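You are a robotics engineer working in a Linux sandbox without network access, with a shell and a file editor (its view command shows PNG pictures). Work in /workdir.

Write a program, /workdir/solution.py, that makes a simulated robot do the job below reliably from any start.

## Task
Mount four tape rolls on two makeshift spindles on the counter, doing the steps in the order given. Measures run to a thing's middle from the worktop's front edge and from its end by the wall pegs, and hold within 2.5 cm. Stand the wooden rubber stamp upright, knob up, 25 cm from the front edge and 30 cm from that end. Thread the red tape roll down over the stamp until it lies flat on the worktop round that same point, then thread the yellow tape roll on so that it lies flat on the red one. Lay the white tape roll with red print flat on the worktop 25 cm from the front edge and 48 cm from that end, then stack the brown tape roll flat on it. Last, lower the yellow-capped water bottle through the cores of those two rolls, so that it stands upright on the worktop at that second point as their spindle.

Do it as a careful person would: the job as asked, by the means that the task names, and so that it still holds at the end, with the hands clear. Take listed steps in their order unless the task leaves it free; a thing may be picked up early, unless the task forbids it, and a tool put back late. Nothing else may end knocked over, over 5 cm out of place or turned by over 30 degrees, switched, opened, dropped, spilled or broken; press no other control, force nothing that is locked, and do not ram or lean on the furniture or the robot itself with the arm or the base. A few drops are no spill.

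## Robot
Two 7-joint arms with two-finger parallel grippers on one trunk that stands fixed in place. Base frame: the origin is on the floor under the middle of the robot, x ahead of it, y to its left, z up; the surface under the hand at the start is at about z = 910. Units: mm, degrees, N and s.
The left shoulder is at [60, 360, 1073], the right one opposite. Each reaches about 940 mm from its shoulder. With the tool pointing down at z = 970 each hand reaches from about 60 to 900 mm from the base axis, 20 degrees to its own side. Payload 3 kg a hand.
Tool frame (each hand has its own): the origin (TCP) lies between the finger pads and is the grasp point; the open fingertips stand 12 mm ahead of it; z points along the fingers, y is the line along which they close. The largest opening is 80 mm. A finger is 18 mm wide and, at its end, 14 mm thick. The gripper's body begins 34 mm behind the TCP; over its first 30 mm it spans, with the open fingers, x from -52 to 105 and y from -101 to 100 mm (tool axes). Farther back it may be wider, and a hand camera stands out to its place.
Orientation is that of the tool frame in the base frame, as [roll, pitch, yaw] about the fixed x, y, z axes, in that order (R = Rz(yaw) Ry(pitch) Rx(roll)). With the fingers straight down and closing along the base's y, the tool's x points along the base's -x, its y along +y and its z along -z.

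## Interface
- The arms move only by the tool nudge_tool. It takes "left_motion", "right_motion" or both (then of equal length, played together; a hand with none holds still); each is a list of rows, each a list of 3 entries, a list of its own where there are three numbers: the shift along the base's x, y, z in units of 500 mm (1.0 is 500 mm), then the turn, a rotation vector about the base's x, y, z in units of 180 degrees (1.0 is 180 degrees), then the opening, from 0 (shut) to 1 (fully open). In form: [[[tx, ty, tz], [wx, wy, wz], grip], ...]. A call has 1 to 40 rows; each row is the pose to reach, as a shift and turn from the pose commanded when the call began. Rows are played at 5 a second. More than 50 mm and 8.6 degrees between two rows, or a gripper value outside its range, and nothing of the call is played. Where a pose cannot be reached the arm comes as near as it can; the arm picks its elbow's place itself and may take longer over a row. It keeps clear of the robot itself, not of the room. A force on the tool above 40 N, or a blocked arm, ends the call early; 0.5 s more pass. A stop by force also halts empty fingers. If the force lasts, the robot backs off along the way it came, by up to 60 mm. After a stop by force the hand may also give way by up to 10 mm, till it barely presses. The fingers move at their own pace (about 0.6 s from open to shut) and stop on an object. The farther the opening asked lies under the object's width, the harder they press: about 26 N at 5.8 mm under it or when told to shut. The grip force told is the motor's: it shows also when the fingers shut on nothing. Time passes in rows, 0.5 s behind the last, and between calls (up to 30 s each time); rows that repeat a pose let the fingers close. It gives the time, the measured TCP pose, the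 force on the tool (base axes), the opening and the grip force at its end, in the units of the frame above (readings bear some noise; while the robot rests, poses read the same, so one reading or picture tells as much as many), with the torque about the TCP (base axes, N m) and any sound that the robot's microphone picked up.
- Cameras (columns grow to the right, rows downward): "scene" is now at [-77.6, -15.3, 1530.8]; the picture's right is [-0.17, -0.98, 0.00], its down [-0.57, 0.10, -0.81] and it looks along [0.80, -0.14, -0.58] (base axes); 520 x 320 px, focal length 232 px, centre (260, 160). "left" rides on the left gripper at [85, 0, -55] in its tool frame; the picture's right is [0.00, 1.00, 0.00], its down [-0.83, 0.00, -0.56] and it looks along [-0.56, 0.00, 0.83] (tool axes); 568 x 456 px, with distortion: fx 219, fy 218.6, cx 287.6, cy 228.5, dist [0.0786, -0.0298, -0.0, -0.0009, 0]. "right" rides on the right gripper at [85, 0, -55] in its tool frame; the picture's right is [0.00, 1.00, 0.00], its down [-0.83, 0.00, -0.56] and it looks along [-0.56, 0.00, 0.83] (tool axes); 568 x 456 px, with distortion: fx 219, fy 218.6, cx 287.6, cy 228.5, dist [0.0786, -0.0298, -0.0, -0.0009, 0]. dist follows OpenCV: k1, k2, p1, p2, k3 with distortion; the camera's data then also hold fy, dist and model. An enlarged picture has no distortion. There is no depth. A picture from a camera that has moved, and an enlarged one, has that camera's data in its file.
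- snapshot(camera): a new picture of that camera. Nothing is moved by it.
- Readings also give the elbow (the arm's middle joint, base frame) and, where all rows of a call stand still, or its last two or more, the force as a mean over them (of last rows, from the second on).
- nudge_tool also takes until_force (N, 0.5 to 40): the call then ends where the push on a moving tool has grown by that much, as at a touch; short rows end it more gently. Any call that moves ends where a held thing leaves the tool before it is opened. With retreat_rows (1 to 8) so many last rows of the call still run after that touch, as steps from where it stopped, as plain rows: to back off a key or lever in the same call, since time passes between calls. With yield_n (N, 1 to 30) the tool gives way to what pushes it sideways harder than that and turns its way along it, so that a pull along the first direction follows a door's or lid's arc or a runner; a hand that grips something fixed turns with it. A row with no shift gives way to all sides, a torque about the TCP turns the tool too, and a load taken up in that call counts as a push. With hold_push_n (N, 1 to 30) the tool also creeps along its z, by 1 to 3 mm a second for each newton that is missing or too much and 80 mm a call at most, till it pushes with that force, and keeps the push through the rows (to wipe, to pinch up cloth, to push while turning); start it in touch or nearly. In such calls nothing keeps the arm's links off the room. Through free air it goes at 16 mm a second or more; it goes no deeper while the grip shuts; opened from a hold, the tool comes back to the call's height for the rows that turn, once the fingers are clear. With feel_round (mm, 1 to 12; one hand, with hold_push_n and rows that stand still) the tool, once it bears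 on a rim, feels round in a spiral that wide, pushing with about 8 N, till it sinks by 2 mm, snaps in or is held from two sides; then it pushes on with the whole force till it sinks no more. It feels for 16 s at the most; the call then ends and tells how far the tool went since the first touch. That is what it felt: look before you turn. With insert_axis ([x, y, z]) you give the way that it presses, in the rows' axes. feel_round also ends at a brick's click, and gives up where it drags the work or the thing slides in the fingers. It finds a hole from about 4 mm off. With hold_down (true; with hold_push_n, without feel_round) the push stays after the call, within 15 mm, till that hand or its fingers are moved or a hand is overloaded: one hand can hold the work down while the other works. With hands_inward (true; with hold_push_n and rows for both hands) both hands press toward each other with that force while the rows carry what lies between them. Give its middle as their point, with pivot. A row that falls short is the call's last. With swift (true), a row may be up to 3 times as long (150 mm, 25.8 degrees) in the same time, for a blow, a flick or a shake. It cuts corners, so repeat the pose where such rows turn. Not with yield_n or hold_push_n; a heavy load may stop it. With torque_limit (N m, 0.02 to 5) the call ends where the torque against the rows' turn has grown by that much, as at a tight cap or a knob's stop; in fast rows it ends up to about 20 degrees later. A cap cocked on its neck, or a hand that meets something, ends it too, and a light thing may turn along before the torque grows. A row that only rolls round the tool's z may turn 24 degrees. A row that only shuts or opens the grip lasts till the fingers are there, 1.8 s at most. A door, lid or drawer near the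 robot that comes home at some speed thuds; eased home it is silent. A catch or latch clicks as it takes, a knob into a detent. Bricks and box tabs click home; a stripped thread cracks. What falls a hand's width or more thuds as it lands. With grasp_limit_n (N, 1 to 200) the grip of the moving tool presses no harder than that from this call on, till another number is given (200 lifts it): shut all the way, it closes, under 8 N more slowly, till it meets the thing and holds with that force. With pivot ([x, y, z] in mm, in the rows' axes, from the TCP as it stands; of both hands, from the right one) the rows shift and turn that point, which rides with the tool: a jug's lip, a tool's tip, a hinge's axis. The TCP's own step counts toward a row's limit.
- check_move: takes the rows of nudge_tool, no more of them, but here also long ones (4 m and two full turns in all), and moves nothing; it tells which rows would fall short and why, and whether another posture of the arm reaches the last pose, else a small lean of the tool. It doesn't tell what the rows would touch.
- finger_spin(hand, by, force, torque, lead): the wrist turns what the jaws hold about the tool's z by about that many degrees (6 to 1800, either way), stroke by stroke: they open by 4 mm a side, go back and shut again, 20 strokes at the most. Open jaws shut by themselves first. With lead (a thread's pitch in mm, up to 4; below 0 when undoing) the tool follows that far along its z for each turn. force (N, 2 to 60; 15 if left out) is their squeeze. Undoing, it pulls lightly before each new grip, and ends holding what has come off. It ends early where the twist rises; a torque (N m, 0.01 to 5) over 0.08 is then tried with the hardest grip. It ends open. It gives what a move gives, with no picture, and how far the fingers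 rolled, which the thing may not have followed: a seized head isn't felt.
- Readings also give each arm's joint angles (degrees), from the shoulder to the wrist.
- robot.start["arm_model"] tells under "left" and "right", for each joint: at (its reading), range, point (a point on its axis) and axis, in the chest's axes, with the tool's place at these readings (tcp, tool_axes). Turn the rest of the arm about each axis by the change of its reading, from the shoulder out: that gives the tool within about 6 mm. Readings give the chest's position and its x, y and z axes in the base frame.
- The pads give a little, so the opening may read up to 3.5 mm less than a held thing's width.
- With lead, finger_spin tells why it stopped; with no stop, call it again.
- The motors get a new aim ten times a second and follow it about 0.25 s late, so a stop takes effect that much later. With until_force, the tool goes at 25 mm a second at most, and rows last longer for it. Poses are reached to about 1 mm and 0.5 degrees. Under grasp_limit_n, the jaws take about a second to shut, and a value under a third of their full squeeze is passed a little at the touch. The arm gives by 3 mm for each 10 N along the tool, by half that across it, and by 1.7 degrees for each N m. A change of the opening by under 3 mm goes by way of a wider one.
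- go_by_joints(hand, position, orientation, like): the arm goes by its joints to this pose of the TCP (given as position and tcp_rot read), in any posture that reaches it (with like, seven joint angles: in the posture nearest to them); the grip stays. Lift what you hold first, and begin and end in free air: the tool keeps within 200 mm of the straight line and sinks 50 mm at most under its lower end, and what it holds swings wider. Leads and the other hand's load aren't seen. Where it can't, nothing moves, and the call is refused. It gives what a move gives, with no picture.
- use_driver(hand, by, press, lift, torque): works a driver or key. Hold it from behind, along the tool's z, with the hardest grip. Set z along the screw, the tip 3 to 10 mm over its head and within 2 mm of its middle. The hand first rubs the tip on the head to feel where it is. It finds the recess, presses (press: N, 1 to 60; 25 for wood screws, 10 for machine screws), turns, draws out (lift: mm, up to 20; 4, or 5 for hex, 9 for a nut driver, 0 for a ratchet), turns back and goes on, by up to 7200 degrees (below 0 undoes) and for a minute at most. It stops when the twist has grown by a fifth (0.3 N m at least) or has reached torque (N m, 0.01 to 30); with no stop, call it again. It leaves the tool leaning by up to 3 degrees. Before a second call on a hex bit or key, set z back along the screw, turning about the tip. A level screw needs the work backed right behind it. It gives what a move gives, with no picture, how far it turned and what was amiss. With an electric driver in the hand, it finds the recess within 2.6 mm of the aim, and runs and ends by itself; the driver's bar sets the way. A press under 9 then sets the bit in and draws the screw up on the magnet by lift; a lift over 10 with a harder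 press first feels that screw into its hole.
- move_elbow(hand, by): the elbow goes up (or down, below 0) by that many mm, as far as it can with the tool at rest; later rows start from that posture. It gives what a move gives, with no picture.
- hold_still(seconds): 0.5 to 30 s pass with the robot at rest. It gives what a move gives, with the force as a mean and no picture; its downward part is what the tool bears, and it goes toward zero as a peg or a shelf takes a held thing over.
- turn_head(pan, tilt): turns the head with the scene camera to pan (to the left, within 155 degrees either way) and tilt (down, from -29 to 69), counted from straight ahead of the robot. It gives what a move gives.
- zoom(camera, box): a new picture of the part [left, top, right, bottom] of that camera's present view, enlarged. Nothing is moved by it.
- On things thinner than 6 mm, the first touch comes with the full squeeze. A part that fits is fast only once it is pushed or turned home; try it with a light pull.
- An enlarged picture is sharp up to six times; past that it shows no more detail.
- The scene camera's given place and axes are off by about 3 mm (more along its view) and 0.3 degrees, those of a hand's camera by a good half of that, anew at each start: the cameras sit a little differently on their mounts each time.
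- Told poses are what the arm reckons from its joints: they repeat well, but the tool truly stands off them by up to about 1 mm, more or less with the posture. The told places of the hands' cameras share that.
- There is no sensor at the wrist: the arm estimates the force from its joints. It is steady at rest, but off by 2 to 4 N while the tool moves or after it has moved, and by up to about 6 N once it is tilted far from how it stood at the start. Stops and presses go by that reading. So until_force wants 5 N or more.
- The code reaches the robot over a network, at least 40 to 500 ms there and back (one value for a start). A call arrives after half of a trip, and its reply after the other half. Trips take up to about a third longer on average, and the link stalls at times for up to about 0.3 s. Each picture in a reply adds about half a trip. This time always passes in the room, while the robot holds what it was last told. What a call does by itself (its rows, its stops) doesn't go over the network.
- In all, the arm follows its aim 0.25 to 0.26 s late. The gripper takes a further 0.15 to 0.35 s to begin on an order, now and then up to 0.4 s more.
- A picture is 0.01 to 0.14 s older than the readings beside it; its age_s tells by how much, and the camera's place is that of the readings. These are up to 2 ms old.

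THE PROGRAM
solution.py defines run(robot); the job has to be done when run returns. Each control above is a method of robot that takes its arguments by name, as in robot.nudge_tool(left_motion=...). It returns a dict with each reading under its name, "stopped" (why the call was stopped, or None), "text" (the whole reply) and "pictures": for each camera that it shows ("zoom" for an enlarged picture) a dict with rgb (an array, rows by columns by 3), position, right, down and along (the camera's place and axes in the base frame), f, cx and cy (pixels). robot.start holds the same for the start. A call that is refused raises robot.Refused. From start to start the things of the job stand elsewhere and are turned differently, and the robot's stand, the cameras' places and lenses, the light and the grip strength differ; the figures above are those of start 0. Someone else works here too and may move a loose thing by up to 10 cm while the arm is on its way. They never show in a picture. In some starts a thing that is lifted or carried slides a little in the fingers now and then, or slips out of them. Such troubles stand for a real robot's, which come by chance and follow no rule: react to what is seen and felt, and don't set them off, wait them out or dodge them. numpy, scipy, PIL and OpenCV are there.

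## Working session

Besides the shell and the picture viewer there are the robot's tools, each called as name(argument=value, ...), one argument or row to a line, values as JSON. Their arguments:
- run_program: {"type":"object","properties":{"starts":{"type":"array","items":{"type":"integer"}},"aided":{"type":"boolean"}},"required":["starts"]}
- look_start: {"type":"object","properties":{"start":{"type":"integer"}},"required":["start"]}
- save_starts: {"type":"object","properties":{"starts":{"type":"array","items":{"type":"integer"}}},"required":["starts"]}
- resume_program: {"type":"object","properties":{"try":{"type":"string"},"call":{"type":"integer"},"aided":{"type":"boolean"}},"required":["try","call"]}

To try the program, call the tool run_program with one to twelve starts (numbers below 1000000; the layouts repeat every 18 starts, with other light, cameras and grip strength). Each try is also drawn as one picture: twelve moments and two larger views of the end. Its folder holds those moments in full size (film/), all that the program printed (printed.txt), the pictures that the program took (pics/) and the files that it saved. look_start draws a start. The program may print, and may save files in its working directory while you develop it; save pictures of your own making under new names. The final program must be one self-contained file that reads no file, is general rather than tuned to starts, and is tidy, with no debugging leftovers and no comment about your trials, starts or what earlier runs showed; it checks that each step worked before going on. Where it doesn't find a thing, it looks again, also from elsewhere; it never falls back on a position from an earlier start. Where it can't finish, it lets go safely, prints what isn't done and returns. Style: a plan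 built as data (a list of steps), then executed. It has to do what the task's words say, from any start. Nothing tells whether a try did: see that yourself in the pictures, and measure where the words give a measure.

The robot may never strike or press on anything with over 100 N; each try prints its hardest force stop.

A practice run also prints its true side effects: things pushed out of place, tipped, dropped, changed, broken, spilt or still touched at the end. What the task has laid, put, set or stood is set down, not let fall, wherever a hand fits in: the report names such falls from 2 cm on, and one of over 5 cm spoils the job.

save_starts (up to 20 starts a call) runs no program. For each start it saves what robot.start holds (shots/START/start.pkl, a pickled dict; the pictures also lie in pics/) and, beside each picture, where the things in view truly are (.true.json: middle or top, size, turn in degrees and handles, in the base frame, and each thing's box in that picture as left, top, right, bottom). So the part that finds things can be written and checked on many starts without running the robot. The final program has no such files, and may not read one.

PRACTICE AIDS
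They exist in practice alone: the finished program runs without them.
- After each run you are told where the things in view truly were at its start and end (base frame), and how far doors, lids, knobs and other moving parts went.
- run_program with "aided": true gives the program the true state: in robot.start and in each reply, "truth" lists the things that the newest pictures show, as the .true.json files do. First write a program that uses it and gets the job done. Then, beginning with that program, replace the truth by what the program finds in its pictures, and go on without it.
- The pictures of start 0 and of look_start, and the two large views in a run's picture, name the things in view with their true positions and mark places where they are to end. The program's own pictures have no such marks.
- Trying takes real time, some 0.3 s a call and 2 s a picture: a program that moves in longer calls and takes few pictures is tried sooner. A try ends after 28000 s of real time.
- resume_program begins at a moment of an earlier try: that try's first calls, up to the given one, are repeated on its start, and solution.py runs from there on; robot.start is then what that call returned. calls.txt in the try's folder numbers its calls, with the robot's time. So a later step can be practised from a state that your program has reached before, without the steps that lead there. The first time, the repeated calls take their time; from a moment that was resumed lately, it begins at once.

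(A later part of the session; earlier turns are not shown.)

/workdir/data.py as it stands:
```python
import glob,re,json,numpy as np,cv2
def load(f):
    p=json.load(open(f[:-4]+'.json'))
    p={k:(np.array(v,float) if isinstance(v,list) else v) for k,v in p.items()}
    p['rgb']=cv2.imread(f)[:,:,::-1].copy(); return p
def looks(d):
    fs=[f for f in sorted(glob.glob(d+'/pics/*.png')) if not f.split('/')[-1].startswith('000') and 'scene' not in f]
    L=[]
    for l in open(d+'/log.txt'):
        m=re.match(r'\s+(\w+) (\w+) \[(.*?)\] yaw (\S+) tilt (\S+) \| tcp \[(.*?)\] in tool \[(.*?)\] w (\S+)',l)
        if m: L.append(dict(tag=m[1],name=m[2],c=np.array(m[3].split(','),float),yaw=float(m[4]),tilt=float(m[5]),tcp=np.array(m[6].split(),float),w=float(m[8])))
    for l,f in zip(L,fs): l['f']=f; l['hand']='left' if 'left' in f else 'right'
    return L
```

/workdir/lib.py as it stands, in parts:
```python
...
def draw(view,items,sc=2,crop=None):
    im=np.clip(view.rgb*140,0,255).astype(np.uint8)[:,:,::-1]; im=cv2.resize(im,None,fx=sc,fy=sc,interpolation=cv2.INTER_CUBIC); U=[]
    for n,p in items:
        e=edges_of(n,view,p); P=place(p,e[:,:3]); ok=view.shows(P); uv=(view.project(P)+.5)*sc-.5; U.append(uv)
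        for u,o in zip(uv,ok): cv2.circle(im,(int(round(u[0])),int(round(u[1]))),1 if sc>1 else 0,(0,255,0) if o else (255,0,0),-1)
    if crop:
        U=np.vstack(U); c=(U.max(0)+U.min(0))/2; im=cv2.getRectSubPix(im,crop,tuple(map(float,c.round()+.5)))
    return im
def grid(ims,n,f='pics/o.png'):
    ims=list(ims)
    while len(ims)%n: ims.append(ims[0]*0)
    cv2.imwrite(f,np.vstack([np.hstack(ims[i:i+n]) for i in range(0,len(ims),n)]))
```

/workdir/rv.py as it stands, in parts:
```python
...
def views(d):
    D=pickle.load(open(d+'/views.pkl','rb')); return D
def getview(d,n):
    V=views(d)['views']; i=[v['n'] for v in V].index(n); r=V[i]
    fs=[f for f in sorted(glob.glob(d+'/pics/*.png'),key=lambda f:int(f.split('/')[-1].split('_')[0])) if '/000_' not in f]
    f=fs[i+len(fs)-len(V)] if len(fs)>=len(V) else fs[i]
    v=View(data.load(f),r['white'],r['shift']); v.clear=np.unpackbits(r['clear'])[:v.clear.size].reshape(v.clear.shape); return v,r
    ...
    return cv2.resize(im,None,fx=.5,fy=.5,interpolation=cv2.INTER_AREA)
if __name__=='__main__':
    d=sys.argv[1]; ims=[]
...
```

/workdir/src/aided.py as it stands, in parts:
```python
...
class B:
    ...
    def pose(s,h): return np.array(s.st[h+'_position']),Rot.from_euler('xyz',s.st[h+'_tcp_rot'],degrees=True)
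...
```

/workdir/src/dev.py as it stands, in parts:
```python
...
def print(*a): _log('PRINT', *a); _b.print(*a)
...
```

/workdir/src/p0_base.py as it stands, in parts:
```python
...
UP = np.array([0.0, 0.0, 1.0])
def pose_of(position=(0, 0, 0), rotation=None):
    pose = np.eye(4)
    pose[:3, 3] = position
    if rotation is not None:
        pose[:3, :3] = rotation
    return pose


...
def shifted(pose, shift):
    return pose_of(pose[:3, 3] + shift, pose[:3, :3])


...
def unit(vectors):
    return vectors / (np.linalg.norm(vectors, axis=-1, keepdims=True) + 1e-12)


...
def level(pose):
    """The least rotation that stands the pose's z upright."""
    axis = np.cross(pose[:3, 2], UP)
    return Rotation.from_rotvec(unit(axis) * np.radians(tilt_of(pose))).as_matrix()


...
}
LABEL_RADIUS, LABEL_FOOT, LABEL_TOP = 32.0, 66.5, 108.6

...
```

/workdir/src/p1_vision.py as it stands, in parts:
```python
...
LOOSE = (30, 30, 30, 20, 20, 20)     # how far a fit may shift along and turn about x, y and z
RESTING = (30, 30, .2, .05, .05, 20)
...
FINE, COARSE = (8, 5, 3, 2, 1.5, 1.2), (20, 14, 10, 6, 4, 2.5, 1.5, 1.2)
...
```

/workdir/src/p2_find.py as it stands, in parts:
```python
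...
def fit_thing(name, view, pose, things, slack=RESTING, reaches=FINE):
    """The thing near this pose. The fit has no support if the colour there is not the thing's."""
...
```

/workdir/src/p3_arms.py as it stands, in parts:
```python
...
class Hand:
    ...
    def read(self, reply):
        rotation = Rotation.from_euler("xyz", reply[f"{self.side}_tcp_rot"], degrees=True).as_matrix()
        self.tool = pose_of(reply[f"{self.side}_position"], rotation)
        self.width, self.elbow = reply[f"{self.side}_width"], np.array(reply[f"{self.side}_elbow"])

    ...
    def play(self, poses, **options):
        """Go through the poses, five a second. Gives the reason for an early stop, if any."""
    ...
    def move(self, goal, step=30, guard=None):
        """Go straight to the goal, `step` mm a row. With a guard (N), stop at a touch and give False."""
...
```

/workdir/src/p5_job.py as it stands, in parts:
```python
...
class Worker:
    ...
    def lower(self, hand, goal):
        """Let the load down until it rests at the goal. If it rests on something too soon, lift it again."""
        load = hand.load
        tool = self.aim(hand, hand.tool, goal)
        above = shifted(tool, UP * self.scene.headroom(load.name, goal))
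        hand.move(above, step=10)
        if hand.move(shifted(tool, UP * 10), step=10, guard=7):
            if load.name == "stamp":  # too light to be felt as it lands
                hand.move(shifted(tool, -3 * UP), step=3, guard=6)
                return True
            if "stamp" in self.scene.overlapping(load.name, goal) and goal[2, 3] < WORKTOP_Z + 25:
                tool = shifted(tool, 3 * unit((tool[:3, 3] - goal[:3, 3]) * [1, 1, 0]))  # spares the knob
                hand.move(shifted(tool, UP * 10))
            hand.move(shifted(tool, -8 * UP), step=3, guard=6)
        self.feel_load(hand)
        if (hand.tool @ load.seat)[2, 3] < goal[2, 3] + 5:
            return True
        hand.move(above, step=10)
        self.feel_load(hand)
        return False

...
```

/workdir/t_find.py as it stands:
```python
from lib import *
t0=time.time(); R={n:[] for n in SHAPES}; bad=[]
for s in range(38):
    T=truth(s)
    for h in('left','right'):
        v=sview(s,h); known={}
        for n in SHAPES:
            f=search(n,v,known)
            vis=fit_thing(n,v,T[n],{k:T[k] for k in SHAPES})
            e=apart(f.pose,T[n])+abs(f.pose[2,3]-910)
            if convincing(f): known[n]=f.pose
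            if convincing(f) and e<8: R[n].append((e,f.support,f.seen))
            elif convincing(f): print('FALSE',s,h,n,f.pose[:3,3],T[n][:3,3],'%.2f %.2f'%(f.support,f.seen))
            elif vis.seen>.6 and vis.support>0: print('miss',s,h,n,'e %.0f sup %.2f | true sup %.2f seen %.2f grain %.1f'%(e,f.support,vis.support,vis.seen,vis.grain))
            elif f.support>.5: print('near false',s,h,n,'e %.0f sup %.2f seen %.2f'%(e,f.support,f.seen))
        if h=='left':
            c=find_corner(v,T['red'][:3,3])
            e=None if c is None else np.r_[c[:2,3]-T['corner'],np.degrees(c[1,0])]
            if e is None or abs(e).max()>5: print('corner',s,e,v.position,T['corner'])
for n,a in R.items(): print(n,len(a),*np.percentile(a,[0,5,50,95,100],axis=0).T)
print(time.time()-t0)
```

run_program(
  starts=[1,2,3,4,5,6],
  aided=true,
)

```text
start 1: the program ran to its end; ended at 245 s after 153 calls; force stops 0; side effects: none; picture: runs/012_start1/film.png
truly, at the start (base frame, mm): rubber stamp middle [573.0, 77.0, 949.0], turned 180.0 degrees; service counter worktop top [838.0, -800.0, 910.0], turned -90.0 degrees; tape roll middle [704.0, 120.0, 935.0], turned 180.0 degrees; tape roll middle [843.0, 161.0, 935.0], turned -138.0 degrees; tape roll middle [657.0, -350.0, 935.0], turned -116.0 degrees; tape roll middle [851.0, -380.0, 935.0], turned -77.0 degrees; water bottle middle [934.0, -250.0, 1016.0], turned 180.0 degrees; top left service counter drawer middle [775.0, -29.0, 778.0], slid to 0.0 (shut 0.0, open 475.0)
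truly, at the end (base frame, mm): service counter worktop top [838.0, -800.0, 910.0], turned -90.0 degrees; tape roll middle [777.0, 2.0, 935.0], turned 112.0 degrees; tape roll middle [777.0, 2.0, 985.0], turned -157.0 degrees; tape roll middle [780.0, -180.0, 935.0], turned -107.0 degrees; tape roll middle [781.0, -180.0, 985.0], turned -102.0 degrees; water bottle middle [783.0, -177.0, 1016.0], turned -171.0 degrees; lid middle [783.0, -177.0, 1120.0], turned -171.0 degrees
truly, parts that move: top left service counter drawer slides from 0 (shut) to 475 (open) mm: 0 at the start, 0 to 0 on the way, 0 at the end; kitchen scale tare button slides from 0 (shut) to 2 (open) mm: -0 at the start, -0 to -0 on the way, -0 at the end; second left service counter drawer slides from 0 (shut) to 475 (open) mm: 0 at the start, 0 to 0 on the way, 0 at the end; socket switch turns from -7 (shut) to 7 (open) degrees: -7 at the start, -7 to -7 on the way, -7 at the end; second socket switch turns from -7 (shut) to 7 (open) degrees: 7 at the start, 7 to 7 on the way, 7 at the end
Trouble: the stamp slipped from the fingers.
All steps are done.

start 2: the program ran to its end; ended at 227 s after 152 calls; force stops 0; side effects: none; picture: runs/012_start2/film.png
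truly, at the start (base frame, mm): rubber stamp middle [619.0, -4.0, 949.0], turned -180.0 degrees; service counter worktop top [788.0, -750.0, 910.0], turned -90.0 degrees; tape roll middle [590.0, 192.0, 935.0], turned 15.0 degrees; tape roll middle [740.0, 206.0, 935.0], turned -108.0 degrees; tape roll middle [625.0, -209.0, 935.0], turned -7.0 degrees; tape roll middle [780.0, -281.0, 935.0], turned 180.0 degrees; water bottle middle [853.0, -158.0, 1016.0], turned 48.0 degrees; lid middle [853.0, -158.0, 1120.0], turned 48.0 degrees; kitchen scale tare button middle [842.0, 11.0, 929.0], slid to -0.0 (shut 0.0, open 2.0); kitchen scale middle [928.0, 66.0, 919.0], turned -90.0 degrees; top left service counter drawer middle [725.0, 21.0, 778.0], slid to 0.0 (shut 0.0, open 475.0)
truly, at the end (base frame, mm): service counter worktop top [788.0, -750.0, 910.0], turned -90.0 degrees; tape roll middle [728.0, 49.0, 935.0], turned 3.0 degrees; tape roll middle [727.0, 50.0, 985.0], turned -105.0 degrees; tape roll middle [728.0, -128.0, 935.0], turned -3.0 degrees; tape roll middle [729.0, -127.0, 985.0], turned 172.0 degrees; water bottle middle [732.0, -125.0, 1016.0], turned 55.0 degrees; lid middle [732.0, -125.0, 1120.0], turned 55.0 degrees; microfibre cloth middle [629.0, -702.0, 913.0], its own corners [[501.0, -561.0, 913.0], [488.0, -820.0, 913.0], [750.0, -837.0, 913.0], [763.0, -577.0, 913.0]], 100% lying open
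truly, parts that move: kitchen scale tare button slides from 0 (shut) to 2 (open) mm: -0 at the start, -0 to -0 on the way, -0 at the end; top left service counter drawer slides from 0 (shut) to 475 (open) mm: 0 at the start, 0 to 0 on the way, 0 at the end; second socket switch turns from -7 (shut) to 7 (open) degrees: 7 at the start, 7 to 7 on the way, 7 at the end; second left service counter drawer slides from 0 (shut) to 475 (open) mm: 0 at the start, 0 to 0 on the way, 0 at the end; socket switch turns from -7 (shut) to 7 (open) degrees: -7 at the start, -7 to -7 on the way, -7 at the end
Trouble: the stamp slipped from the fingers.
All steps are done.

start 3: the program ran to its end; ended at 246 s after 136 calls; force stops 0; side effects: none; picture: runs/012_start3/film.png
truly, at the start (base frame, mm): rubber stamp middle [704.0, -161.0, 949.0], turned -180.0 degrees; service counter worktop top [788.0, -800.0, 910.0], turned -90.0 degrees; tape roll middle [669.0, 146.0, 935.0], turned 137.0 degrees; tape roll middle [803.0, 150.0, 935.0], turned 180.0 degrees; tape roll middle [695.0, -333.0, 935.0], turned -22.0 degrees; tape roll middle [833.0, -367.0, 935.0], turned 180.0 degrees; water bottle middle [861.0, -268.0, 1016.0], turned 3.0 degrees; lid middle [861.0, -268.0, 1120.0], turned 3.0 degrees; kitchen scale tare button middle [895.0, -75.0, 929.0], slid to -0.0 (shut 0.0, open 2.0); top left service counter drawer middle [725.0, -29.0, 778.0], slid to 0.0 (shut 0.0, open 475.0); kitchen scale middle [981.0, -20.0, 919.0], turned -90.0 degrees
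truly, at the end (base frame, mm): service counter worktop top [788.0, -800.0, 910.0], turned -90.0 degrees; tape roll middle [728.0, -2.0, 935.0], turned 125.0 degrees; tape roll middle [728.0, -2.0, 985.0], turned -171.0 degrees; tape roll middle [724.0, -181.0, 935.0], turned -3.0 degrees; tape roll middle [725.0, -181.0, 985.0], turned 140.0 degrees; water bottle middle [728.0, -178.0, 1016.0], turned 16.0 degrees; lid middle [728.0, -178.0, 1120.0], turned 16.0 degrees
truly, parts that move: kitchen scale tare button slides from 0 (shut) to 2 (open) mm: -0 at the start, -0 to -0 on the way, -0 at the end; top left service counter drawer slides from 0 (shut) to 475 (open) mm: 0 at the start, 0 to 0 on the way, 0 at the end; socket switch turns from -7 (shut) to 7 (open) degrees: -7 at the start, -7 to -7 on the way, -7 at the end; second socket switch turns from -7 (shut) to 7 (open) degrees: 7 at the start, 7 to 7 on the way, 7 at the end; second left service counter drawer slides from 0 (shut) to 475 (open) mm: 0 at the start, 0 to 0 on the way, 0 at the end
All steps are done.

start 4: the program ran to its end; ended at 225 s after 145 calls; force stops 0; side effects: none; picture: runs/012_start4/film.png
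truly, at the start (base frame, mm): rubber stamp middle [567.0, -78.0, 949.0], turned -180.0 degrees; service counter worktop top [788.0, -750.0, 910.0], turned -90.0 degrees; tape roll middle [637.0, 230.0, 935.0], turned -46.0 degrees; tape roll middle [786.0, 216.0, 935.0], turned 106.0 degrees; tape roll middle [658.0, -295.0, 935.0], turned -47.0 degrees; tape roll middle [827.0, -359.0, 935.0], turned -104.0 degrees; water bottle middle [863.0, -233.0, 1016.0], turned -96.0 degrees; lid middle [863.0, -233.0, 1120.0], turned -96.0 degrees
truly, at the end (base frame, mm): service counter worktop top [788.0, -750.0, 910.0], turned -90.0 degrees; tape roll middle [726.0, 57.0, 935.0], turned -54.0 degrees; tape roll middle [726.0, 57.0, 985.0], turned 115.0 degrees; tape roll middle [724.0, -123.0, 935.0], turned -34.0 degrees; tape roll middle [724.0, -123.0, 985.0], turned -100.0 degrees; water bottle middle [728.0, -120.0, 1016.0], turned -84.0 degrees; lid middle [728.0, -120.0, 1120.0], turned -84.0 degrees; microfibre cloth middle [629.0, -702.0, 913.0], its own corners [[501.0, -561.0, 913.0], [488.0, -820.0, 913.0], [750.0, -837.0, 913.0], [763.0, -577.0, 913.0]], 100% lying open
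truly, parts that move: kitchen scale tare button slides from 0 (shut) to 2 (open) mm: -0 at the start, -0 to -0 on the way, -0 at the end; second socket switch turns from -7 (shut) to 7 (open) degrees: 7 at the start, 7 to 7 on the way, 7 at the end; top left service counter drawer slides from 0 (shut) to 475 (open) mm: 0 at the start, 0 to 0 on the way, 0 at the end; second left service counter drawer slides from 0 (shut) to 475 (open) mm: 0 at the start, 0 to 0 on the way, 0 at the end; socket switch turns from -7 (shut) to 7 (open) degrees: -7 at the start, -7 to -7 on the way, -7 at the end
All steps are done.

start 5: the program ran to its end; ended at 186 s after 131 calls; force stops 0; side effects: none; picture: runs/012_start5/film.png
truly, at the start (base frame, mm): rubber stamp middle [571.0, 20.0, 949.0], turned -180.0 degrees; service counter worktop top [788.0, -800.0, 910.0], turned -90.0 degrees; tape roll middle [607.0, 194.0, 935.0], turned -95.0 degrees; tape roll middle [787.0, 183.0, 935.0], turned 176.0 degrees; tape roll middle [610.0, -326.0, 935.0], turned -95.0 degrees; tape roll middle [773.0, -373.0, 935.0], turned -164.0 degrees; water bottle middle [834.0, -209.0, 1016.0], turned -170.0 degrees; lid middle [834.0, -209.0, 1120.0], turned -170.0 degrees
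truly, at the end (base frame, mm): service counter worktop top [788.0, -800.0, 910.0], turned -90.0 degrees; tape roll middle [722.0, -3.0, 935.0], turned -110.0 degrees; tape roll middle [721.0, -4.0, 985.0], turned 173.0 degrees; tape roll middle [724.0, -181.0, 935.0], turned -82.0 degrees; tape roll middle [723.0, -182.0, 985.0], turned -166.0 degrees; water bottle middle [728.0, -181.0, 1016.0], turned -164.0 degrees; lid middle [728.0, -181.0, 1120.0], turned -164.0 degrees
truly, parts that move: kitchen scale tare button slides from 0 (shut) to 2 (open) mm: -0 at the start, -0 to -0 on the way, -0 at the end; socket switch turns from -7 (shut) to 7 (open) degrees: -7 at the start, -7 to -7 on the way, -7 at the end; second socket switch turns from -7 (shut) to 7 (open) degrees: 7 at the start, 7 to 7 on the way, 7 at the end; top left service counter drawer slides from 0 (shut) to 475 (open) mm: 0 at the start, 0 to 0 on the way, 0 at the end; second left service counter drawer slides from 0 (shut) to 475 (open) mm: 0 at the start, 0 to 0 on the way, 0 at the end
All steps are done.

start 6: the program ran to its end; ended at 205 s after 140 calls; force stops 0; side effects: none; picture: runs/012_start6/film.png
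truly, at the start (base frame, mm): rubber stamp middle [524.0, -45.0, 949.0], turned 180.0 degrees; service counter worktop top [788.0, -700.0, 910.0], turned -90.0 degrees; tape roll middle [600.0, 181.0, 935.0], turned 180.0 degrees; tape roll middle [789.0, 231.0, 935.0], turned -23.0 degrees; tape roll middle [624.0, -237.0, 935.0], turned -155.0 degrees; tape roll middle [780.0, -307.0, 935.0], turned 180.0 degrees; water bottle middle [852.0, -191.0, 1016.0], turned -119.0 degrees; lid middle [852.0, -191.0, 1120.0], turned -119.0 degrees
truly, at the end (base frame, mm): service counter worktop top [788.0, -700.0, 910.0], turned -90.0 degrees; tape roll middle [732.0, 99.0, 935.0], turned 169.0 degrees; tape roll middle [731.0, 99.0, 985.0], turned -3.0 degrees; tape roll middle [732.0, -78.0, 935.0], turned -140.0 degrees; tape roll middle [733.0, -78.0, 985.0], turned -160.0 degrees; water bottle middle [737.0, -76.0, 1016.0], turned -109.0 degrees; microfibre cloth middle [629.0, -652.0, 913.0], its own corners [[500.0, -511.0, 913.0], [487.0, -771.0, 913.0], [750.0, -787.0, 913.0], [763.0, -527.0, 913.0]], 100% lying open; lid middle [737.0, -76.0, 1120.0], turned -109.0 degrees
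truly, parts that move: kitchen scale tare button slides from 0 (shut) to 2 (open) mm: -0 at the start, -0 to -0 on the way, -0 at the end; top left service counter drawer slides from 0 (shut) to 475 (open) mm: 0 at the start, 0 to 0 on the way, 0 at the end; second left service counter drawer slides from 0 (shut) to 475 (open) mm: 0 at the start, 0 to 0 on the way, 0 at the end; socket switch turns from -7 (shut) to 7 (open) degrees: -7 at the start, -7 to -7 on the way, -7 at the end; second socket switch turns from -7 (shut) to 7 (open) degrees: 7 at the start, 7 to 7 on the way, 7 at the end
All steps are done.
```

```bash
cd /workdir && for s in 1 2; do echo == $s; awk '/STEP stamp/{f=1} /STEP red/{exit} f' runs/012_start$s/log.txt | grep -v "(saw)\|saw [ywbr]" | cut -c1-200 | head -42; done
```

```text
== 1
 11   16.3 STEP stamp
 11   16.3   grip stamp left (0, 0, 50) 10 cost 19.9 cpu 0.4
 11   16.3   grip stamp left (0, 0, 50) 10 cost 19.9 cpu 0.4
 12   24.9    mv l 13 [ 565.   85. 1028.] yaw -45 lean 10 q7 -19/-17 rch 237 w 60.1 gf 0.0 F [0.8, -0.2, -2.0] g  
 13   24.9    look left
 13   24.9       saw stamp [573.7  77.  910. ] t0.0 sup 0.83 seen 1.00 gr 0.7 ERR [ 0.7 -0.  -0. ] truetilt 0
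 13   24.9  pick_up stamp
 14   26.4    mv l 2 [ 566.1   83.8 1014.8] yaw -45 lean 10 q7 -19/-17 rch 240 w 60.1 gf 0.0 F [0.0, 0.4, -0.9] g  
 15   29.4    mv l 7 [574.2  77.  959.3] yaw -46 lean 10 q7 -19/-18 rch 241 w 60.1 gf 0.2 F [1.1, -0.2, 0.0] g8  
 16   31.4    mv l 3 [574.   77.  959.4] yaw -46 lean 10 q7 -19/-18 rch 242 w 27.8 gf 11.8 F [0.9, 0.0, 0.2] g  
 17   32.9    mv l 4 [574.   77.2 991.4] yaw -46 lean 10 q7 -19/-17 rch 235 w 28.2 gf 14.0 F [1.7, 0.1, -1.5] g  
 18   32.9    look left
 18   32.9       held stamp tcp in thing [ 0.4 -0.8 49.6] [576.6  75.1 941.9] t4.8 sup 0.71 ERR [-0.8  0.4  0.7] truetilt 4
 18   32.9   route 2 cpu 0.1
 19   35.5    mv l 7 [689.5  -1.4 992.1] yaw -25 lean 5 q7 8/5 rch 83 w 28.2 gf 13.8 F [1.3, -0.4, -1.5] g  
 20   37.6    mv l 5 [779.5  -1.1 991.3] yaw -25 lean 5 q7 3/1 rch 4 w 25.6 gf 0.1 F [0.4, 0.3, -1.3] g STOP stopped in row 5 (left hand): the held thing left the tool; the commanded pose is now the  
 20   37.6 PRINT Trouble: the stamp slipped from the fingers.
 20   37.6  free_hands
 21   39.5    mv l 6 [ 775.     1.2 1050.9] yaw -25 lean 5 q7 3/1 rch -4 w 33.5 gf 0.0 F [0.5, 0.4, -1.5] g  
 21   39.5 SURVEY
 22   43.9    mv l 18 [ 500.9  370.4 1200.1] yaw -35 lean 0 q7 -35/-36 rch 227 w 33.5 gf 0.1 F [1.1, -0.7, -1.6] g  
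 23   46.3    mv l 3 [ 501.   370.1 1200.1] yaw -35 lean 0 q7 -35/-36 rch 227 w 80.0 gf 0.0 F [0.4, -0.5, -1.7] g  
 24   49.5    mv l 12 [ 609.1  189.7 1189.8] yaw -0 lean 20 q7 17/20 rch 58 w 80.0 gf 0.0 F [0.7, -1.0, -1.2] g  
 25   49.5    look left
 26   52.9    mv l 12 [ 499.8  370.2 1199.8] yaw -35 lean 0 q7 -35/-36 rch 227 w 80.0 gf 0.1 F [1.2, -0.3, -1.7] g  
 27   52.9    look left
 28   55.8    mv r 10 [ 540.1 -170.  1230.3] yaw 0 lean 5 q7 20/21 rch 167 w 80.0 gf 0.1 F [0.6, -2.5, -2.6] g  
 29   55.8    look right
 30   58.6    mv r 9 [ 639.9 -380.9 1189.6] yaw -0 lean 5 q7 -2/-2 rch 105 w 80.0 gf 0.0 F [1.7, -1.6, -0.2] g  
 31   58.6    look right
 32   61.4    mv r 9 [ 499.5 -419.1 1200.2] yaw 35 lean 0 q7 -42/-42 rch 226 w 80.0 gf 0.0 F [0.8, -2.6, -1.4] g  
 33   61.4    look right
 33   61.4       MISSED stamp 0.0
 33   61.4       MISSED stamp 0.0
 33   61.4       MISSED stamp 0.0
 33   61.4       saw stamp [718.2   8.3 910. ] t0.0 sup 1.00 seen 0.83 gr 1.4 ERR [-0.8  1.3 -0. ] truetilt 0
 33   61.4       find stamp True cpu 1.0
 33   61.4   corner [528.6 299.3 910. ] t0.0 yaw 0.0 clutter 5782 cpu 2.6
 33   61.4 STEP stamp
 33   61.4   grip stamp left (0, 0, 50) 10 cost 25.2 cpu 0.4
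 33   61.4   grip stamp left (0, 0, 50) 10 cost 25.2 cpu 0.4
 34   68.4    mv l 16 [ 709.2   16.6 1028.8] yaw -41 lean 10 q7 -11/-13 rch 84 w 60.1 gf 0.1 F [0.6, 0.6, -0.7] g  
== 2
 11   15.6 STEP stamp
 11   15.6   grip stamp right (0, 0, 50) 10 cost 22.5 cpu 0.8
 11   15.6   grip stamp right (0, 0, 50) 10 cost 22.5 cpu 0.8
 12   25.3    mv r 17 [ 611.5  -11.5 1028.9] yaw 44 lean 10 q7 -10/-12 rch 162 w 60.0 gf 0.1 F [0.9, 0.6, 0.5] g  
 13   25.3    look right
 13   25.3       saw stamp [619.5  -3.8 909.9] t0.0 sup 1.00 seen 1.00 gr 0.7 ERR [ 0.5  0.1 -0.1] truetilt 0
 13   25.3  pick_up stamp
 14   26.6    mv r 2 [ 612.9  -10.5 1015. ] yaw 44 lean 10 q7 -9/-12 rch 165 w 60.0 gf 0.1 F [0.0, 1.3, 1.4] g  
 15   29.7    mv r 7 [618.9  -3.8 959.1] yaw 44 lean 10 q7 -8/-12 rch 167 w 60.0 gf 0.0 F [0.3, 1.1, -0.3] g8  
 16   31.3    mv r 3 [618.9  -3.8 959. ] yaw 44 lean 10 q7 -8/-12 rch 167 w 27.7 gf 7.7 F [0.4, 1.1, -0.2] g  
 17   32.7    mv r 4 [619.8  -4.1 991.2] yaw 44 lean 10 q7 -8/-12 rch 162 w 27.7 gf 7.3 F [0.4, -0.8, -1.5] g  
 18   32.7    look right
 18   32.7       held stamp tcp in thing [-0.6  0.1 49.1] [620.4  -4.1 942.1] t0.0 sup 0.78 ERR [ 0.4 -0.2  0.1] truetilt 0
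 19   35.1    mv r 7 [726.   50.6 990.3] yaw 43 lean 10 q7 -8/-12 rch 44 w 27.7 gf 7.5 F [-0.9, -1.1, 0.4] g  
 20   35.1    look right
 20   35.1       held stamp tcp in thing [-0.6  0.1 49.1] [726.4  50.5 941.2] t0.2 sup 0.92 ERR [ 0.6 -0.5 -0.8] truetilt 0
 21   35.1    look left
 21   35.1  lower
 22   36.8    mv r 2 [727.3  50.2 991.7] yaw 43 lean 10 q7 -8/-12 rch 43 w 27.7 gf 7.0 F [-0.1, 0.0, -0.9] g  
 23   38.5    mv r 4 [727.   50.1 969.4] yaw 43 lean 10 q7 -8/-12 rch 48 w 27.7 gf 7.2 F [-0.1, 0.7, 0.5] g7  
 24   40.3    mv r 6 [726.9  50.8 956. ] yaw 43 lean 10 q7 -8/-12 rch 49 w 26.2 gf 0.2 F [-0.6, 0.1, 0.4] g6  
 24   40.3 PRINT Trouble: the stamp slipped from the fingers.
 24   40.3  free_hands
 25   41.9    mv r 5 [ 719.2   43.2 1014.9] yaw 43 lean 10 q7 -8/-12 rch 50 w 34.0 gf 0.0 F [0.8, 0.4, -0.3] g  
 25   41.9 SURVEY
 25   41.9   route 2 cpu 0.5
 26   44.9    mv r 9 [ 685.3   22.2 1229.7] yaw 43 lean 10 q7 -9/-11 rch 12 w 34.0 gf 0.0 F [-0.1, 1.9, -0.5] g  
 27   49.1    mv r 18 [ 499.2 -420.6 1200.4] yaw 35 lean 0 q7 -41/-43 rch 225 w 34.0 gf 0.0 F [-0.6, 0.6, 0.8] g  
 28   50.9    mv r 3 [ 499.3 -420.3 1200.5] yaw 35 lean 0 q7 -41/-43 rch 225 w 80.1 gf 0.0 F [-0.1, 0.4, 1.2] g  
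 29   54.0    mv l 12 [ 609.3  190.2 1189.6] yaw -0 lean 20 q7 17/20 rch 57 w 80.1 gf 0.0 F [-0.6, 0.9, -1.0] g  
 30   54.0    look left
 31   57.4    mv l 12 [ 500.3  369.8 1201. ] yaw -35 lean 0 q7 -35/-36 rch 228 w 80.1 gf 0.1 F [-1.9, 0.3, 0.0] g  
 32   57.4    look left
 33   60.3    mv r 10 [ 540.3 -170.  1230.1] yaw -0 lean 5 q7 20/21 rch 169 w 80.1 gf 0.0 F [-0.4, -1.9, 0.0] g  
 34   60.3    look right
 35   63.0    mv r 9 [ 640.  -379.7 1189.4] yaw 0 lean 5 q7 -1/-2 rch 105 w 80.1 gf 0.0 F [-0.3, 0.7, 1.1] g  
 36   63.0    look right
 37   65.6    mv r 9 [ 500.  -419.7 1200. ] yaw 35 lean 0 q7 -43/-43 rch 225 w 80.1 gf 0.1 F [1.1, 0.2, 0.9] g  
 38   65.6    look right
 38   65.6       saw stamp [728.7  50.8 910. ] t0.0 sup 0.75 seen 0.61 gr 1.7 ERR [ 0.7 -1.2 -0. ] truetilt 0
 38   65.6       saw stamp [727.5  52.6 910. ] t0.0 sup 0.79 seen 1.00 gr 2.2 ERR [-0.5  0.6 -0. ] truetilt 0
 38   65.6       saw stamp [729.6  52.9 909.9] t0.0 sup 0.99 seen 1.00 gr 1.9 ERR [ 1.6  0.9 -0.1] truetilt 0
```

```bash
cd /workdir && cat > summ.py <<'E'
import sys,re,glob
for d in sorted(sum((glob.glob(f'runs/{a}*') for a in sys.argv[1:]),[]),key=lambda d:(d[:8],int(d.split('start')[1]))):
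    L=open(d+'/log.txt').read().split('\n'); out=[]
    c=[l for l in L if ' corner ' in l][:1]
    print('==',d,re.sub(r'.*corner (\[.*?\]).*yaw (\S+).*',r'\1 \2',c[0]) if c else '', 'steps',''.join(l.split('STEP ')[1][:2]+' ' for l in L if 'STEP' in l),'lowers',sum(l.endswith(' lower') for l in L),'surveys',sum('SURVEY' in l for l in L),'missed',[l.split()[0]+l.split()[3] for l in L if 'MISSED' in l])
    for l in L:
        if 'PRINT' in l and 'All steps' not in l or 'CRASH' in l or ('STOP' in l and ' g6 ' not in l): print('   ',re.sub(r'yaw.*? w ','w ',l)[:170])
E
python3 summ.py 012; grep -h "held bottle" runs/012_start*/log.txt | cut -c17-200
```

```text
== runs/012_start1 [528.6 299.3 910. ] 0.0 steps st st re ye wh br bo  lowers 6 surveys 3 missed ['33stamp', '33stamp', '33stamp', '51white', '78brown']
     20   37.6    mv l 5 [779.5  -1.1 991.3] w 25.6 gf 0.1 F [0.4, 0.3, -1.3] g STOP stopped in row 5 (left hand): the held thing left the tool; the commanded pose is now the
     20   37.6 PRINT Trouble: the stamp slipped from the fingers.
== runs/012_start2 [477.5 350.3 910. ] 0.0 steps st re ye wh br bo  lowers 7 surveys 3 missed []
     24   40.3 PRINT Trouble: the stamp slipped from the fingers.
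    127  191.6    mv r 12 [ 728.2 -128.1 1207.7] w 30.4 gf 42.9 F [0.6, 2.3, -5.0] g7 STOP stopped in row 4 (right hand): the force on the tool changed by as much as was aske
== runs/012_start3 [483.2 302.9 910. ] -1.0 steps st re ye wh br bo  lowers 6 surveys 2 missed []
== runs/012_start4 [473.6 356.5 910. ] 0.0 steps st re ye wh br wh br bo  lowers 6 surveys 2 missed []
== runs/012_start5 [473.6 298.7 910. ] 0.0 steps st re ye wh br bo  lowers 6 surveys 2 missed []
== runs/012_start6 [476.9 398.5 910. ] 0.5 steps st re ye wh br bo  lowers 7 surveys 2 missed []
    115  169.3    mv r 12 [ 731.6  -80.5 1208.2] w 30.6 gf 37.1 F [-1.0, -1.4, -3.0] g7 STOP stopped in row 4 (right hand): the force on the tool changed by as much as was as
 held bottle tcp in thing [ -1.6   0.2 201.8] [ 929.4 -252.3  942.1] t1.9 sup 0.77 ERR [-1.3 -1.1  0.1] truetilt 0
 held bottle tcp in thing [ -1.4  -0.1 201.7] [ 781.6 -179.9 1024. ] t0.3 sup 0.81 ERR [-1.6 -1.4 -0. ] truetilt 2
 held bottle tcp in thing [ -1.4  -0.4 201.6] [ 778.4 -180.2  911. ] t0.4 sup 0.79 ERR [-1.9 -1.1  0. ] truetilt 1
 held bottle tcp in thing [ -0.4   0.2 202.3] [ 847.6 -159.3  942.1] t2.0 sup 0.80 ERR [-1.9 -1.3  0. ] truetilt 0
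 held bottle tcp in thing [ -0.2   0.2 202.7] [ 727.1 -129.4 1024.3] t0.1 sup 0.81 ERR [-1.9 -1.3  0.3] truetilt 2
 held bottle tcp in thing [ -0.2   0.3 202.2] [ 728.5 -129.  1005.5] t0.2 sup 0.80 ERR [-1.7 -0.7  0.5] truetilt 2
 held bottle tcp in thing [  0.1   0.1 202.4] [ 729.3 -130.2 1024.9] t0.4 sup 0.79 ERR [-1.2 -0.7  0.9] truetilt 2
 held bottle tcp in thing [ -0.3   0.2 202.6] [ 728.1 -126.9 1024.2] t0.3 sup 0.81 ERR [-1.  -1.4  0.2] truetilt 2
 held bottle tcp in thing [  0.    0.3 202.8] [ 728.3 -127.5  911.6] t0.4 sup 0.80 ERR [-0.9 -1.1  0.6] truetilt 2
 held bottle tcp in thing [ -0.2  -0.6 202.1] [ 855.7 -268.9  942.3] t1.7 sup 0.80 ERR [-2.2 -0.4  0.3] truetilt 0
 held bottle tcp in thing [ -0.8  -0.4 201.2] [ 724.9 -180.5 1024.2] t0.0 sup 0.81 ERR [-1.  -0.5  0.2] truetilt 2
 held bottle tcp in thing [ -0.1  -0.6 202.1] [ 723.8 -180.3  911.2] t0.4 sup 0.79 ERR [-1.5 -1.   0.2] truetilt 1
 held bottle tcp in thing [ -0.6  -0.4 201.4] [ 858.2 -235.3  942.6] t1.9 sup 0.81 ERR [-1.9 -0.4  0.6] truetilt 0
 held bottle tcp in thing [  0.4  -0.6 201.8] [ 724.5 -121.6 1024. ] t0.6 sup 0.81 ERR [-1.4 -1.3  0. ] truetilt 2
 held bottle tcp in thing [  0.2  -0.5 201.6] [ 724.1 -123.6  911.4] t0.2 sup 0.77 ERR [-1.7 -1.5  0.4] truetilt 2
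 held bottle tcp in thing [ -1.5  -0.2 201.7] [ 828.8 -211.6  942.6] t2.0 sup 0.79 ERR [-1.7 -1.4  0.5] truetilt 0
 held bottle tcp in thing [ -1.1  -0.2 202. ] [ 723.1 -183.6 1023.4] t0.1 sup 0.80 ERR [-2.1 -1.4  0.4] truetilt 2
 held bottle tcp in thing [ -1.4  -0.4 201.9] [ 722.7 -184.   911.5] t0.3 sup 0.77 ERR [-2.1 -1.5  0.5] truetilt 2
 held bottle tcp in thing [ -0.9  -1.2 201.7] [ 846.5 -193.8  942.7] t2.0 sup 0.80 ERR [-2.1 -1.2  0.6] truetilt 0
 held bottle tcp in thing [ -0.8  -1.2 202. ] [ 731.   -79.  1023.3] t0.4 sup 0.78 ERR [-2.4 -1.7  0.3] truetilt 2
 held bottle tcp in thing [ -0.9  -1.3 201.9] [ 732.8  -78.4 1006.3] t0.3 sup 0.80 ERR [-2.3 -1.9  0.3] truetilt 2
 held bottle tcp in thing [ -0.4  -1.6 201.9] [ 733.2  -79.3 1023.9] t0.2 sup 0.79 ERR [-2.  -1.   0.9] truetilt 2
 held bottle tcp in thing [ -0.4  -1.8 201.8] [ 731.8  -78.5 1025.2] t0.1 sup 0.79 ERR [-2.1 -0.6  0.2] truetilt 2
 held bottle tcp in thing [ -0.2  -1.2 202. ] [731.9 -79.9 911.6] t0.1 sup 0.77 ERR [-1.8 -0.9  0.6] truetilt 2
```

```bash
cd /workdir && cat > t_bot.py <<'E'
from rv import *
def truepose(r):
    b=[t for t in r['truth'] if t['name']=='water bottle' and abs(t['centre'][1])<400 and t['centre'][0]<1000]; l=[t for t in r['truth'] if t['name']=='lid' and t['centre'][0]<1000]
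    if not b or not l: return None
    b=np.array(b[0]['centre']); l=np.array(l[0]['centre']); z=unit(l-b)
    R=level(pose_of(rotation=np.c_[unit(np.cross([0,1,0],z)),np.cross(z,unit(np.cross([0,1,0],z))),z])).T
    return pose_of(b-106.2*z,R)
def rows():
    out=[]
    for d in sorted(glob.glob('runs/012_*')):
        V=views(d)['views']; held=[v for v in V if v.get('load') and v['load'][0]=='bottle']
        i=[v['n'] for v in V].index(held[0]['n']); hov=V[i-1]
        out.append((d,hov['n'],'hover',truepose(hov)))
        out.append((d,held[0]['n'],'lift',held[0]['tool']@held[0]['load'][1]))
    return out
if __name__=='__main__':
    ims=[]
    for d,n,tag,p in rows()[:4]:
        v,r=getview(d,n); im=draw(v,[('bottle',p)],2)[:820,300:830]; ims.append(im)
    grid(ims,4)
E
python3 t_bot.py
```

```text
(no output)
```

View /workdir/pics/o.png

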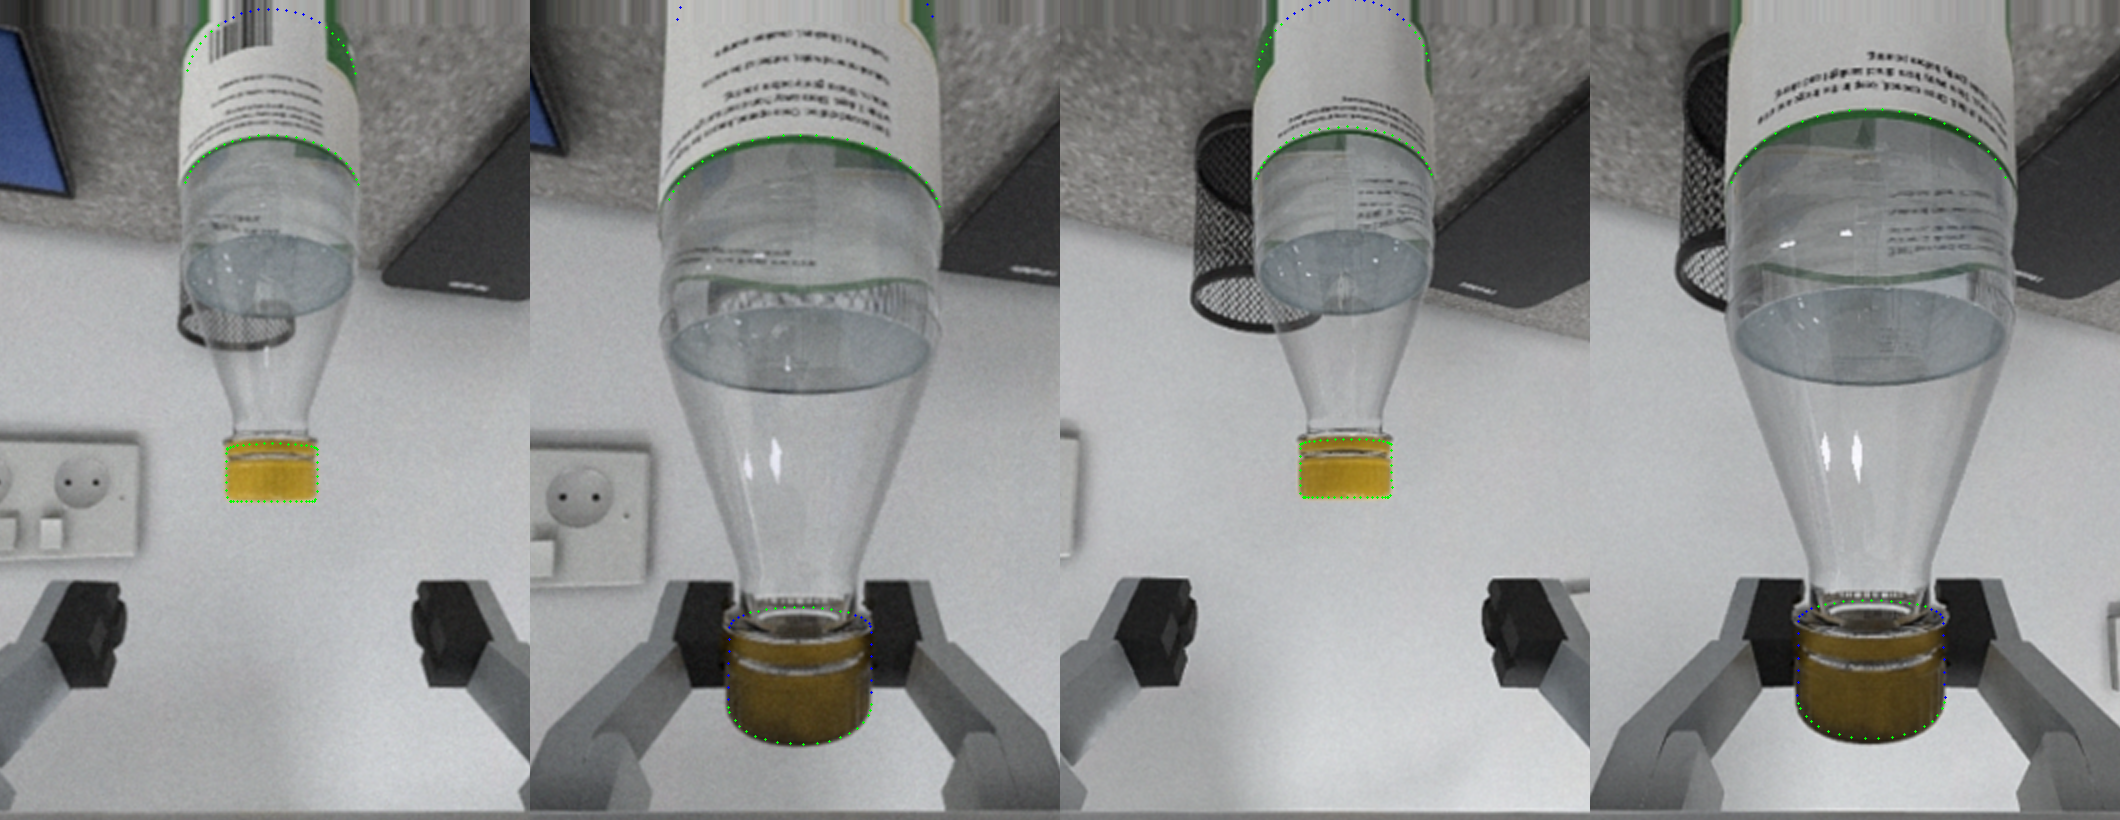

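```bash
cd /workdir && cat > t_bot2.py <<'E'
import lib
from t_bot import *
R=[(tag,p,*getview(d,n)) for d,n,tag,p in rows()]
for rad in (32,32.4,32.8,33.2):
  for top in (108,108.6,109.2):
    lib.LABEL_RADIUS=rad; lib.LABEL_TOP=top
    o={'hover':[],'lift':[]}
    for tag,p,v,r in R:
        f=lib.fit_thing('bottle',v,p,{},LOOSE if tag=='lift' else RESTING,FINE)
        T=r['tool']; x=unit(T[:3,2]*[1,1,0]); y=np.cross(UP,x); e=f.pose[:3,3]-p[:3,3]
        o[tag].append([e@x,e@y,e[2],f.support])
    print(rad,top,'lift foot',np.mean(o['lift'],0),np.std(o['lift'],0)[:3],'hover',np.mean(o['hover'],0),np.std(o['hover'],0)[:2])
E
python3 t_bot2.py
```

```text
32 108 lift foot [-5.53 -0.07  1.52  0.79] [0.22 0.68 0.25] hover [ 0.77 -0.18 -0.01  0.72] [0.35 0.31]
32 108.6 lift foot [-5.64 -0.05  1.26  0.8 ] [0.24 0.7  0.27] hover [ 0.13 -0.18 -0.02  0.75] [0.36 0.29]
32 109.2 lift foot [-5.55 -0.01  0.95  0.8 ] [0.19 0.69 0.26] hover [-0.52 -0.16 -0.03  0.8 ] [0.39 0.38]
32.4 108 lift foot [-3.73 -0.05  1.43  0.79] [0.18 0.68 0.25] hover [ 1.17 -0.2   0.01  0.69] [0.35 0.35]
32.4 108.6 lift foot [-3.65 -0.02  1.14  0.8 ] [0.19 0.72 0.26] hover [ 0.56 -0.17 -0.01  0.74] [0.37 0.32]
32.4 109.2 lift foot [-3.62  0.02  0.86  0.8 ] [0.14 0.7  0.26] hover [-0.08 -0.19 -0.01  0.79] [0.35 0.38]
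32.8 108 lift foot [-1.82 -0.03  1.34  0.79] [0.21 0.7  0.26] hover [ 1.62 -0.17  0.01  0.69] [0.36 0.3 ]
32.8 108.6 lift foot [-1.75  0.01  1.06  0.8 ] [0.16 0.73 0.26] hover [ 1.01 -0.15  0.    0.72] [0.36 0.3 ]
32.8 109.2 lift foot [-1.72  0.03  0.78  0.8 ] [0.19 0.73 0.27] hover [ 0.37 -0.19 -0.01  0.78] [0.35 0.3 ]
33.2 108 lift foot [0.12 0.01 1.27 0.8 ] [0.14 0.72 0.25] hover [ 2.09 -0.16  0.01  0.69] [0.35 0.31]
33.2 108.6 lift foot [0.14 0.03 1.   0.8 ] [0.19 0.72 0.26] hover [ 1.49 -0.18  0.    0.71] [0.37 0.29]
33.2 109.2 lift foot [0.16 0.07 0.73 0.8 ] [0.22 0.74 0.27] hover [ 0.86 -0.18 -0.01  0.76] [0.36 0.29]
```

```bash
cd /workdir && cat > ed.py <<'E'
def sub(f,a,b,n=1):
    f='/workdir/src/'+f; s=open(f).read(); assert s.count(a)>=1,(f,a); open(f,'w').write(s.replace(a,b,n))
E
python3 - <<'E'
from ed import sub
sub('p0_base.py','32.0, 66.5, 108.6','33.1, 67.0, 109.8')
sub('p5_job.py','''            if load.name == "stamp":  # too light to be felt as it lands
                hand.move(shifted(tool, -3 * UP), step=3, guard=6)
''','''            if load.name == "stamp":  # too light to be felt as it lands; the fingers slide down its knob
                hand.play([shifted(tool, UP * z) for z in (7, 4, 1, -2, -2)], until_force=6)
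''')
E
awk '/STEP white/{f=1} /STEP bottle/{exit} f' runs/012_start4/log.txt | grep -v "(saw)\| mv \|look" | cut -c1-160 | head -70; python3 t_find.py 2>&1 | tail -12
```

```text
 68  107.3 STEP white
 68  107.3   grip white right (0, 43.7, 36) 0 cost 20.0 cpu 0.2
 68  107.3   grip white right (0, 43.7, 36) 0 cost 20.0 cpu 0.2
 72  117.1       saw white [ 658.5 -295.   909.9] t0.1 sup 0.96 seen 0.91 gr 0.6 ERR [ 0.5 -0.  -0.1] truetilt 0
 72  117.1       saw brown [ 830.7 -359.8  909.7] t0.0 sup 1.00 seen 0.98 gr 0.8 ERR [ 3.7 -0.8 -0.3] truetilt 0
 72  117.1  pick_up white
 77  124.6       held white tcp in thing [-40.2  16.7  34.8] [ 657.6 -294.3  942.6] t0.6 sup 0.92 ERR [-0.5  0.5  0.6] truetilt 0
 77  124.6   route 2 cpu 0.2
 80  128.8       held white tcp in thing [-40.2  16.7  35. ] [ 724.  -122.7  941.3] t0.1 sup 0.94 ERR [0.1 0.3 0.3] truetilt 1
 81  128.8  lower
 85  134.1       held white tcp in thing [-37.2  22.2  34.7] [ 723.8 -123.2  910.8] t0.5 sup 0.94 ERR [0.6 0.7 0.8] truetilt 0
 85  134.1  let_go
 88  138.1       saw white [ 723.6 -123.5  910.1] t0.0 sup 0.96 seen 0.94 gr 0.6 ERR [-0.4  0.5  0.1] truetilt 0
 88  138.1 STEP brown
 88  138.1   grip brown right (0, 43.7, 36) 0 cost 25.4 cpu 0.3
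 88  138.1   grip brown right (0, 43.7, 36) 0 cost 25.4 cpu 0.3
 88  138.1   route 2 cpu 0.3
 91  143.2       saw brown [ 827.1 -358.9  909.8] t0.0 sup 0.97 seen 0.95 gr 0.6 ERR [ 0.1  0.1 -0.2] truetilt 0
 91  143.2       saw white [ 725.4 -109.   903.3] t1.0 sup 0.79 seen 0.48 gr 0.8 ERR [ 1.  14.8 -6.7] truetilt 0
 91  143.2 STEP white
 91  143.2   grip white right (0, 43.7, 36) 0 cost 23.7 cpu 0.3
 91  143.2   grip white right (0, 43.7, 36) 0 cost 23.7 cpu 0.4
 91  143.2   route 2 cpu 0.2
 94  148.1       saw white [ 723.8 -123.6  910.1] t0.0 sup 0.93 seen 0.95 gr 0.6 ERR [-0.2  0.4  0.1] truetilt 0
 94  148.1   grip white right (0, 43.7, 36) 0 cost 23.4 cpu 0.4
 96  149.9       saw white [ 723.6 -123.4  910.1] t0.1 sup 0.93 seen 0.95 gr 0.6 ERR [-0.5  0.6  0.1] truetilt 0
 96  149.9 STEP brown
 96  149.9   grip brown right (0, 43.7, 36) 0 cost 25.3 cpu 0.3
 96  149.9   grip brown right (0, 43.7, 36) 0 cost 25.3 cpu 0.3
 96  149.9   route 2 cpu 0.2
 99  154.7       saw brown [ 827.  -359.   909.9] t0.1 sup 0.95 seen 0.94 gr 0.6 ERR [-0.1  0.1 -0.1] truetilt 0
 99  154.7  pick_up brown
104  162.2       held brown tcp in thing [-23.5  36.3  34.8] [ 827.2 -359.   942.4] t0.6 sup 0.82 ERR [-0.  -0.2  0.4] truetilt 0
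104  162.2   route 2 cpu 0.2
107  166.8       held brown tcp in thing [-20.5  38.2  34.1] [ 724.4 -123.5  991.8] t0.2 sup 0.76 ERR [0.5 0.6 0.8] truetilt 1
108  166.8  lower
112  172.0       held brown tcp in thing [-20.5  38.2  34.1] [ 724.  -123.3  961.1] t0.6 sup 0.75 ERR [-0.2  0.5  1. ] truetilt 0
112  172.0  let_go
115  175.8       saw brown [ 723.9 -123.2  960.1] t0.0 sup 1.00 seen 0.92 gr 0.6 ERR [-0.2  0.7  0.1] truetilt 0
corner 32 [-12.91  -3.47   1.  ] [ 471.89  192.87 1268.03] [480. 350.]
corner 34 [-7. -1.  0.] [ 433.62  258.39 1228.92] [480. 400.]
corner 35 [-12.87  -4.22   1.  ] [ 451.59  131.31 1294.6 ] [480. 300.]
corner 37 [-5.55 -3.56  0.5 ] [ 504.24  179.93 1208.78] [530. 300.]
FALSE 37 right yellow [847.44 168.75 909.93] [843. 161. 910.] 0.86 0.45
red 55 [0.41 0.57 1.34 4.33 5.28] [0.71 0.79 0.96 1.   1.  ] [0.29 0.38 1.   1.   1.  ]
yellow 71 [0.32 0.76 2.32 5.7  7.92] [0.69 0.76 0.85 0.99 1.  ] [0.32 0.48 1.   1.   1.  ]
brown 66 [0.19 0.61 2.62 6.46 7.96] [0.7  0.73 0.85 0.96 1.  ] [0.26 0.36 1.   1.   1.  ]
white 53 [0.61 0.76 1.35 3.93 5.72] [0.66 0.71 0.98 1.   1.  ] [0.55 0.63 1.   1.   1.  ]
stamp 72 [0.38 0.49 1.29 2.79 3.3 ] [0.74 0.76 0.92 1.   1.  ] [0.42 0.84 1.   1.   1.  ]
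bottle 28 [0.61 0.85 2.77 5.58 6.55] [0.63 0.68 0.84 0.91 0.92] [0.58 0.63 0.84 1.   1.  ]
82.01012682914734
```

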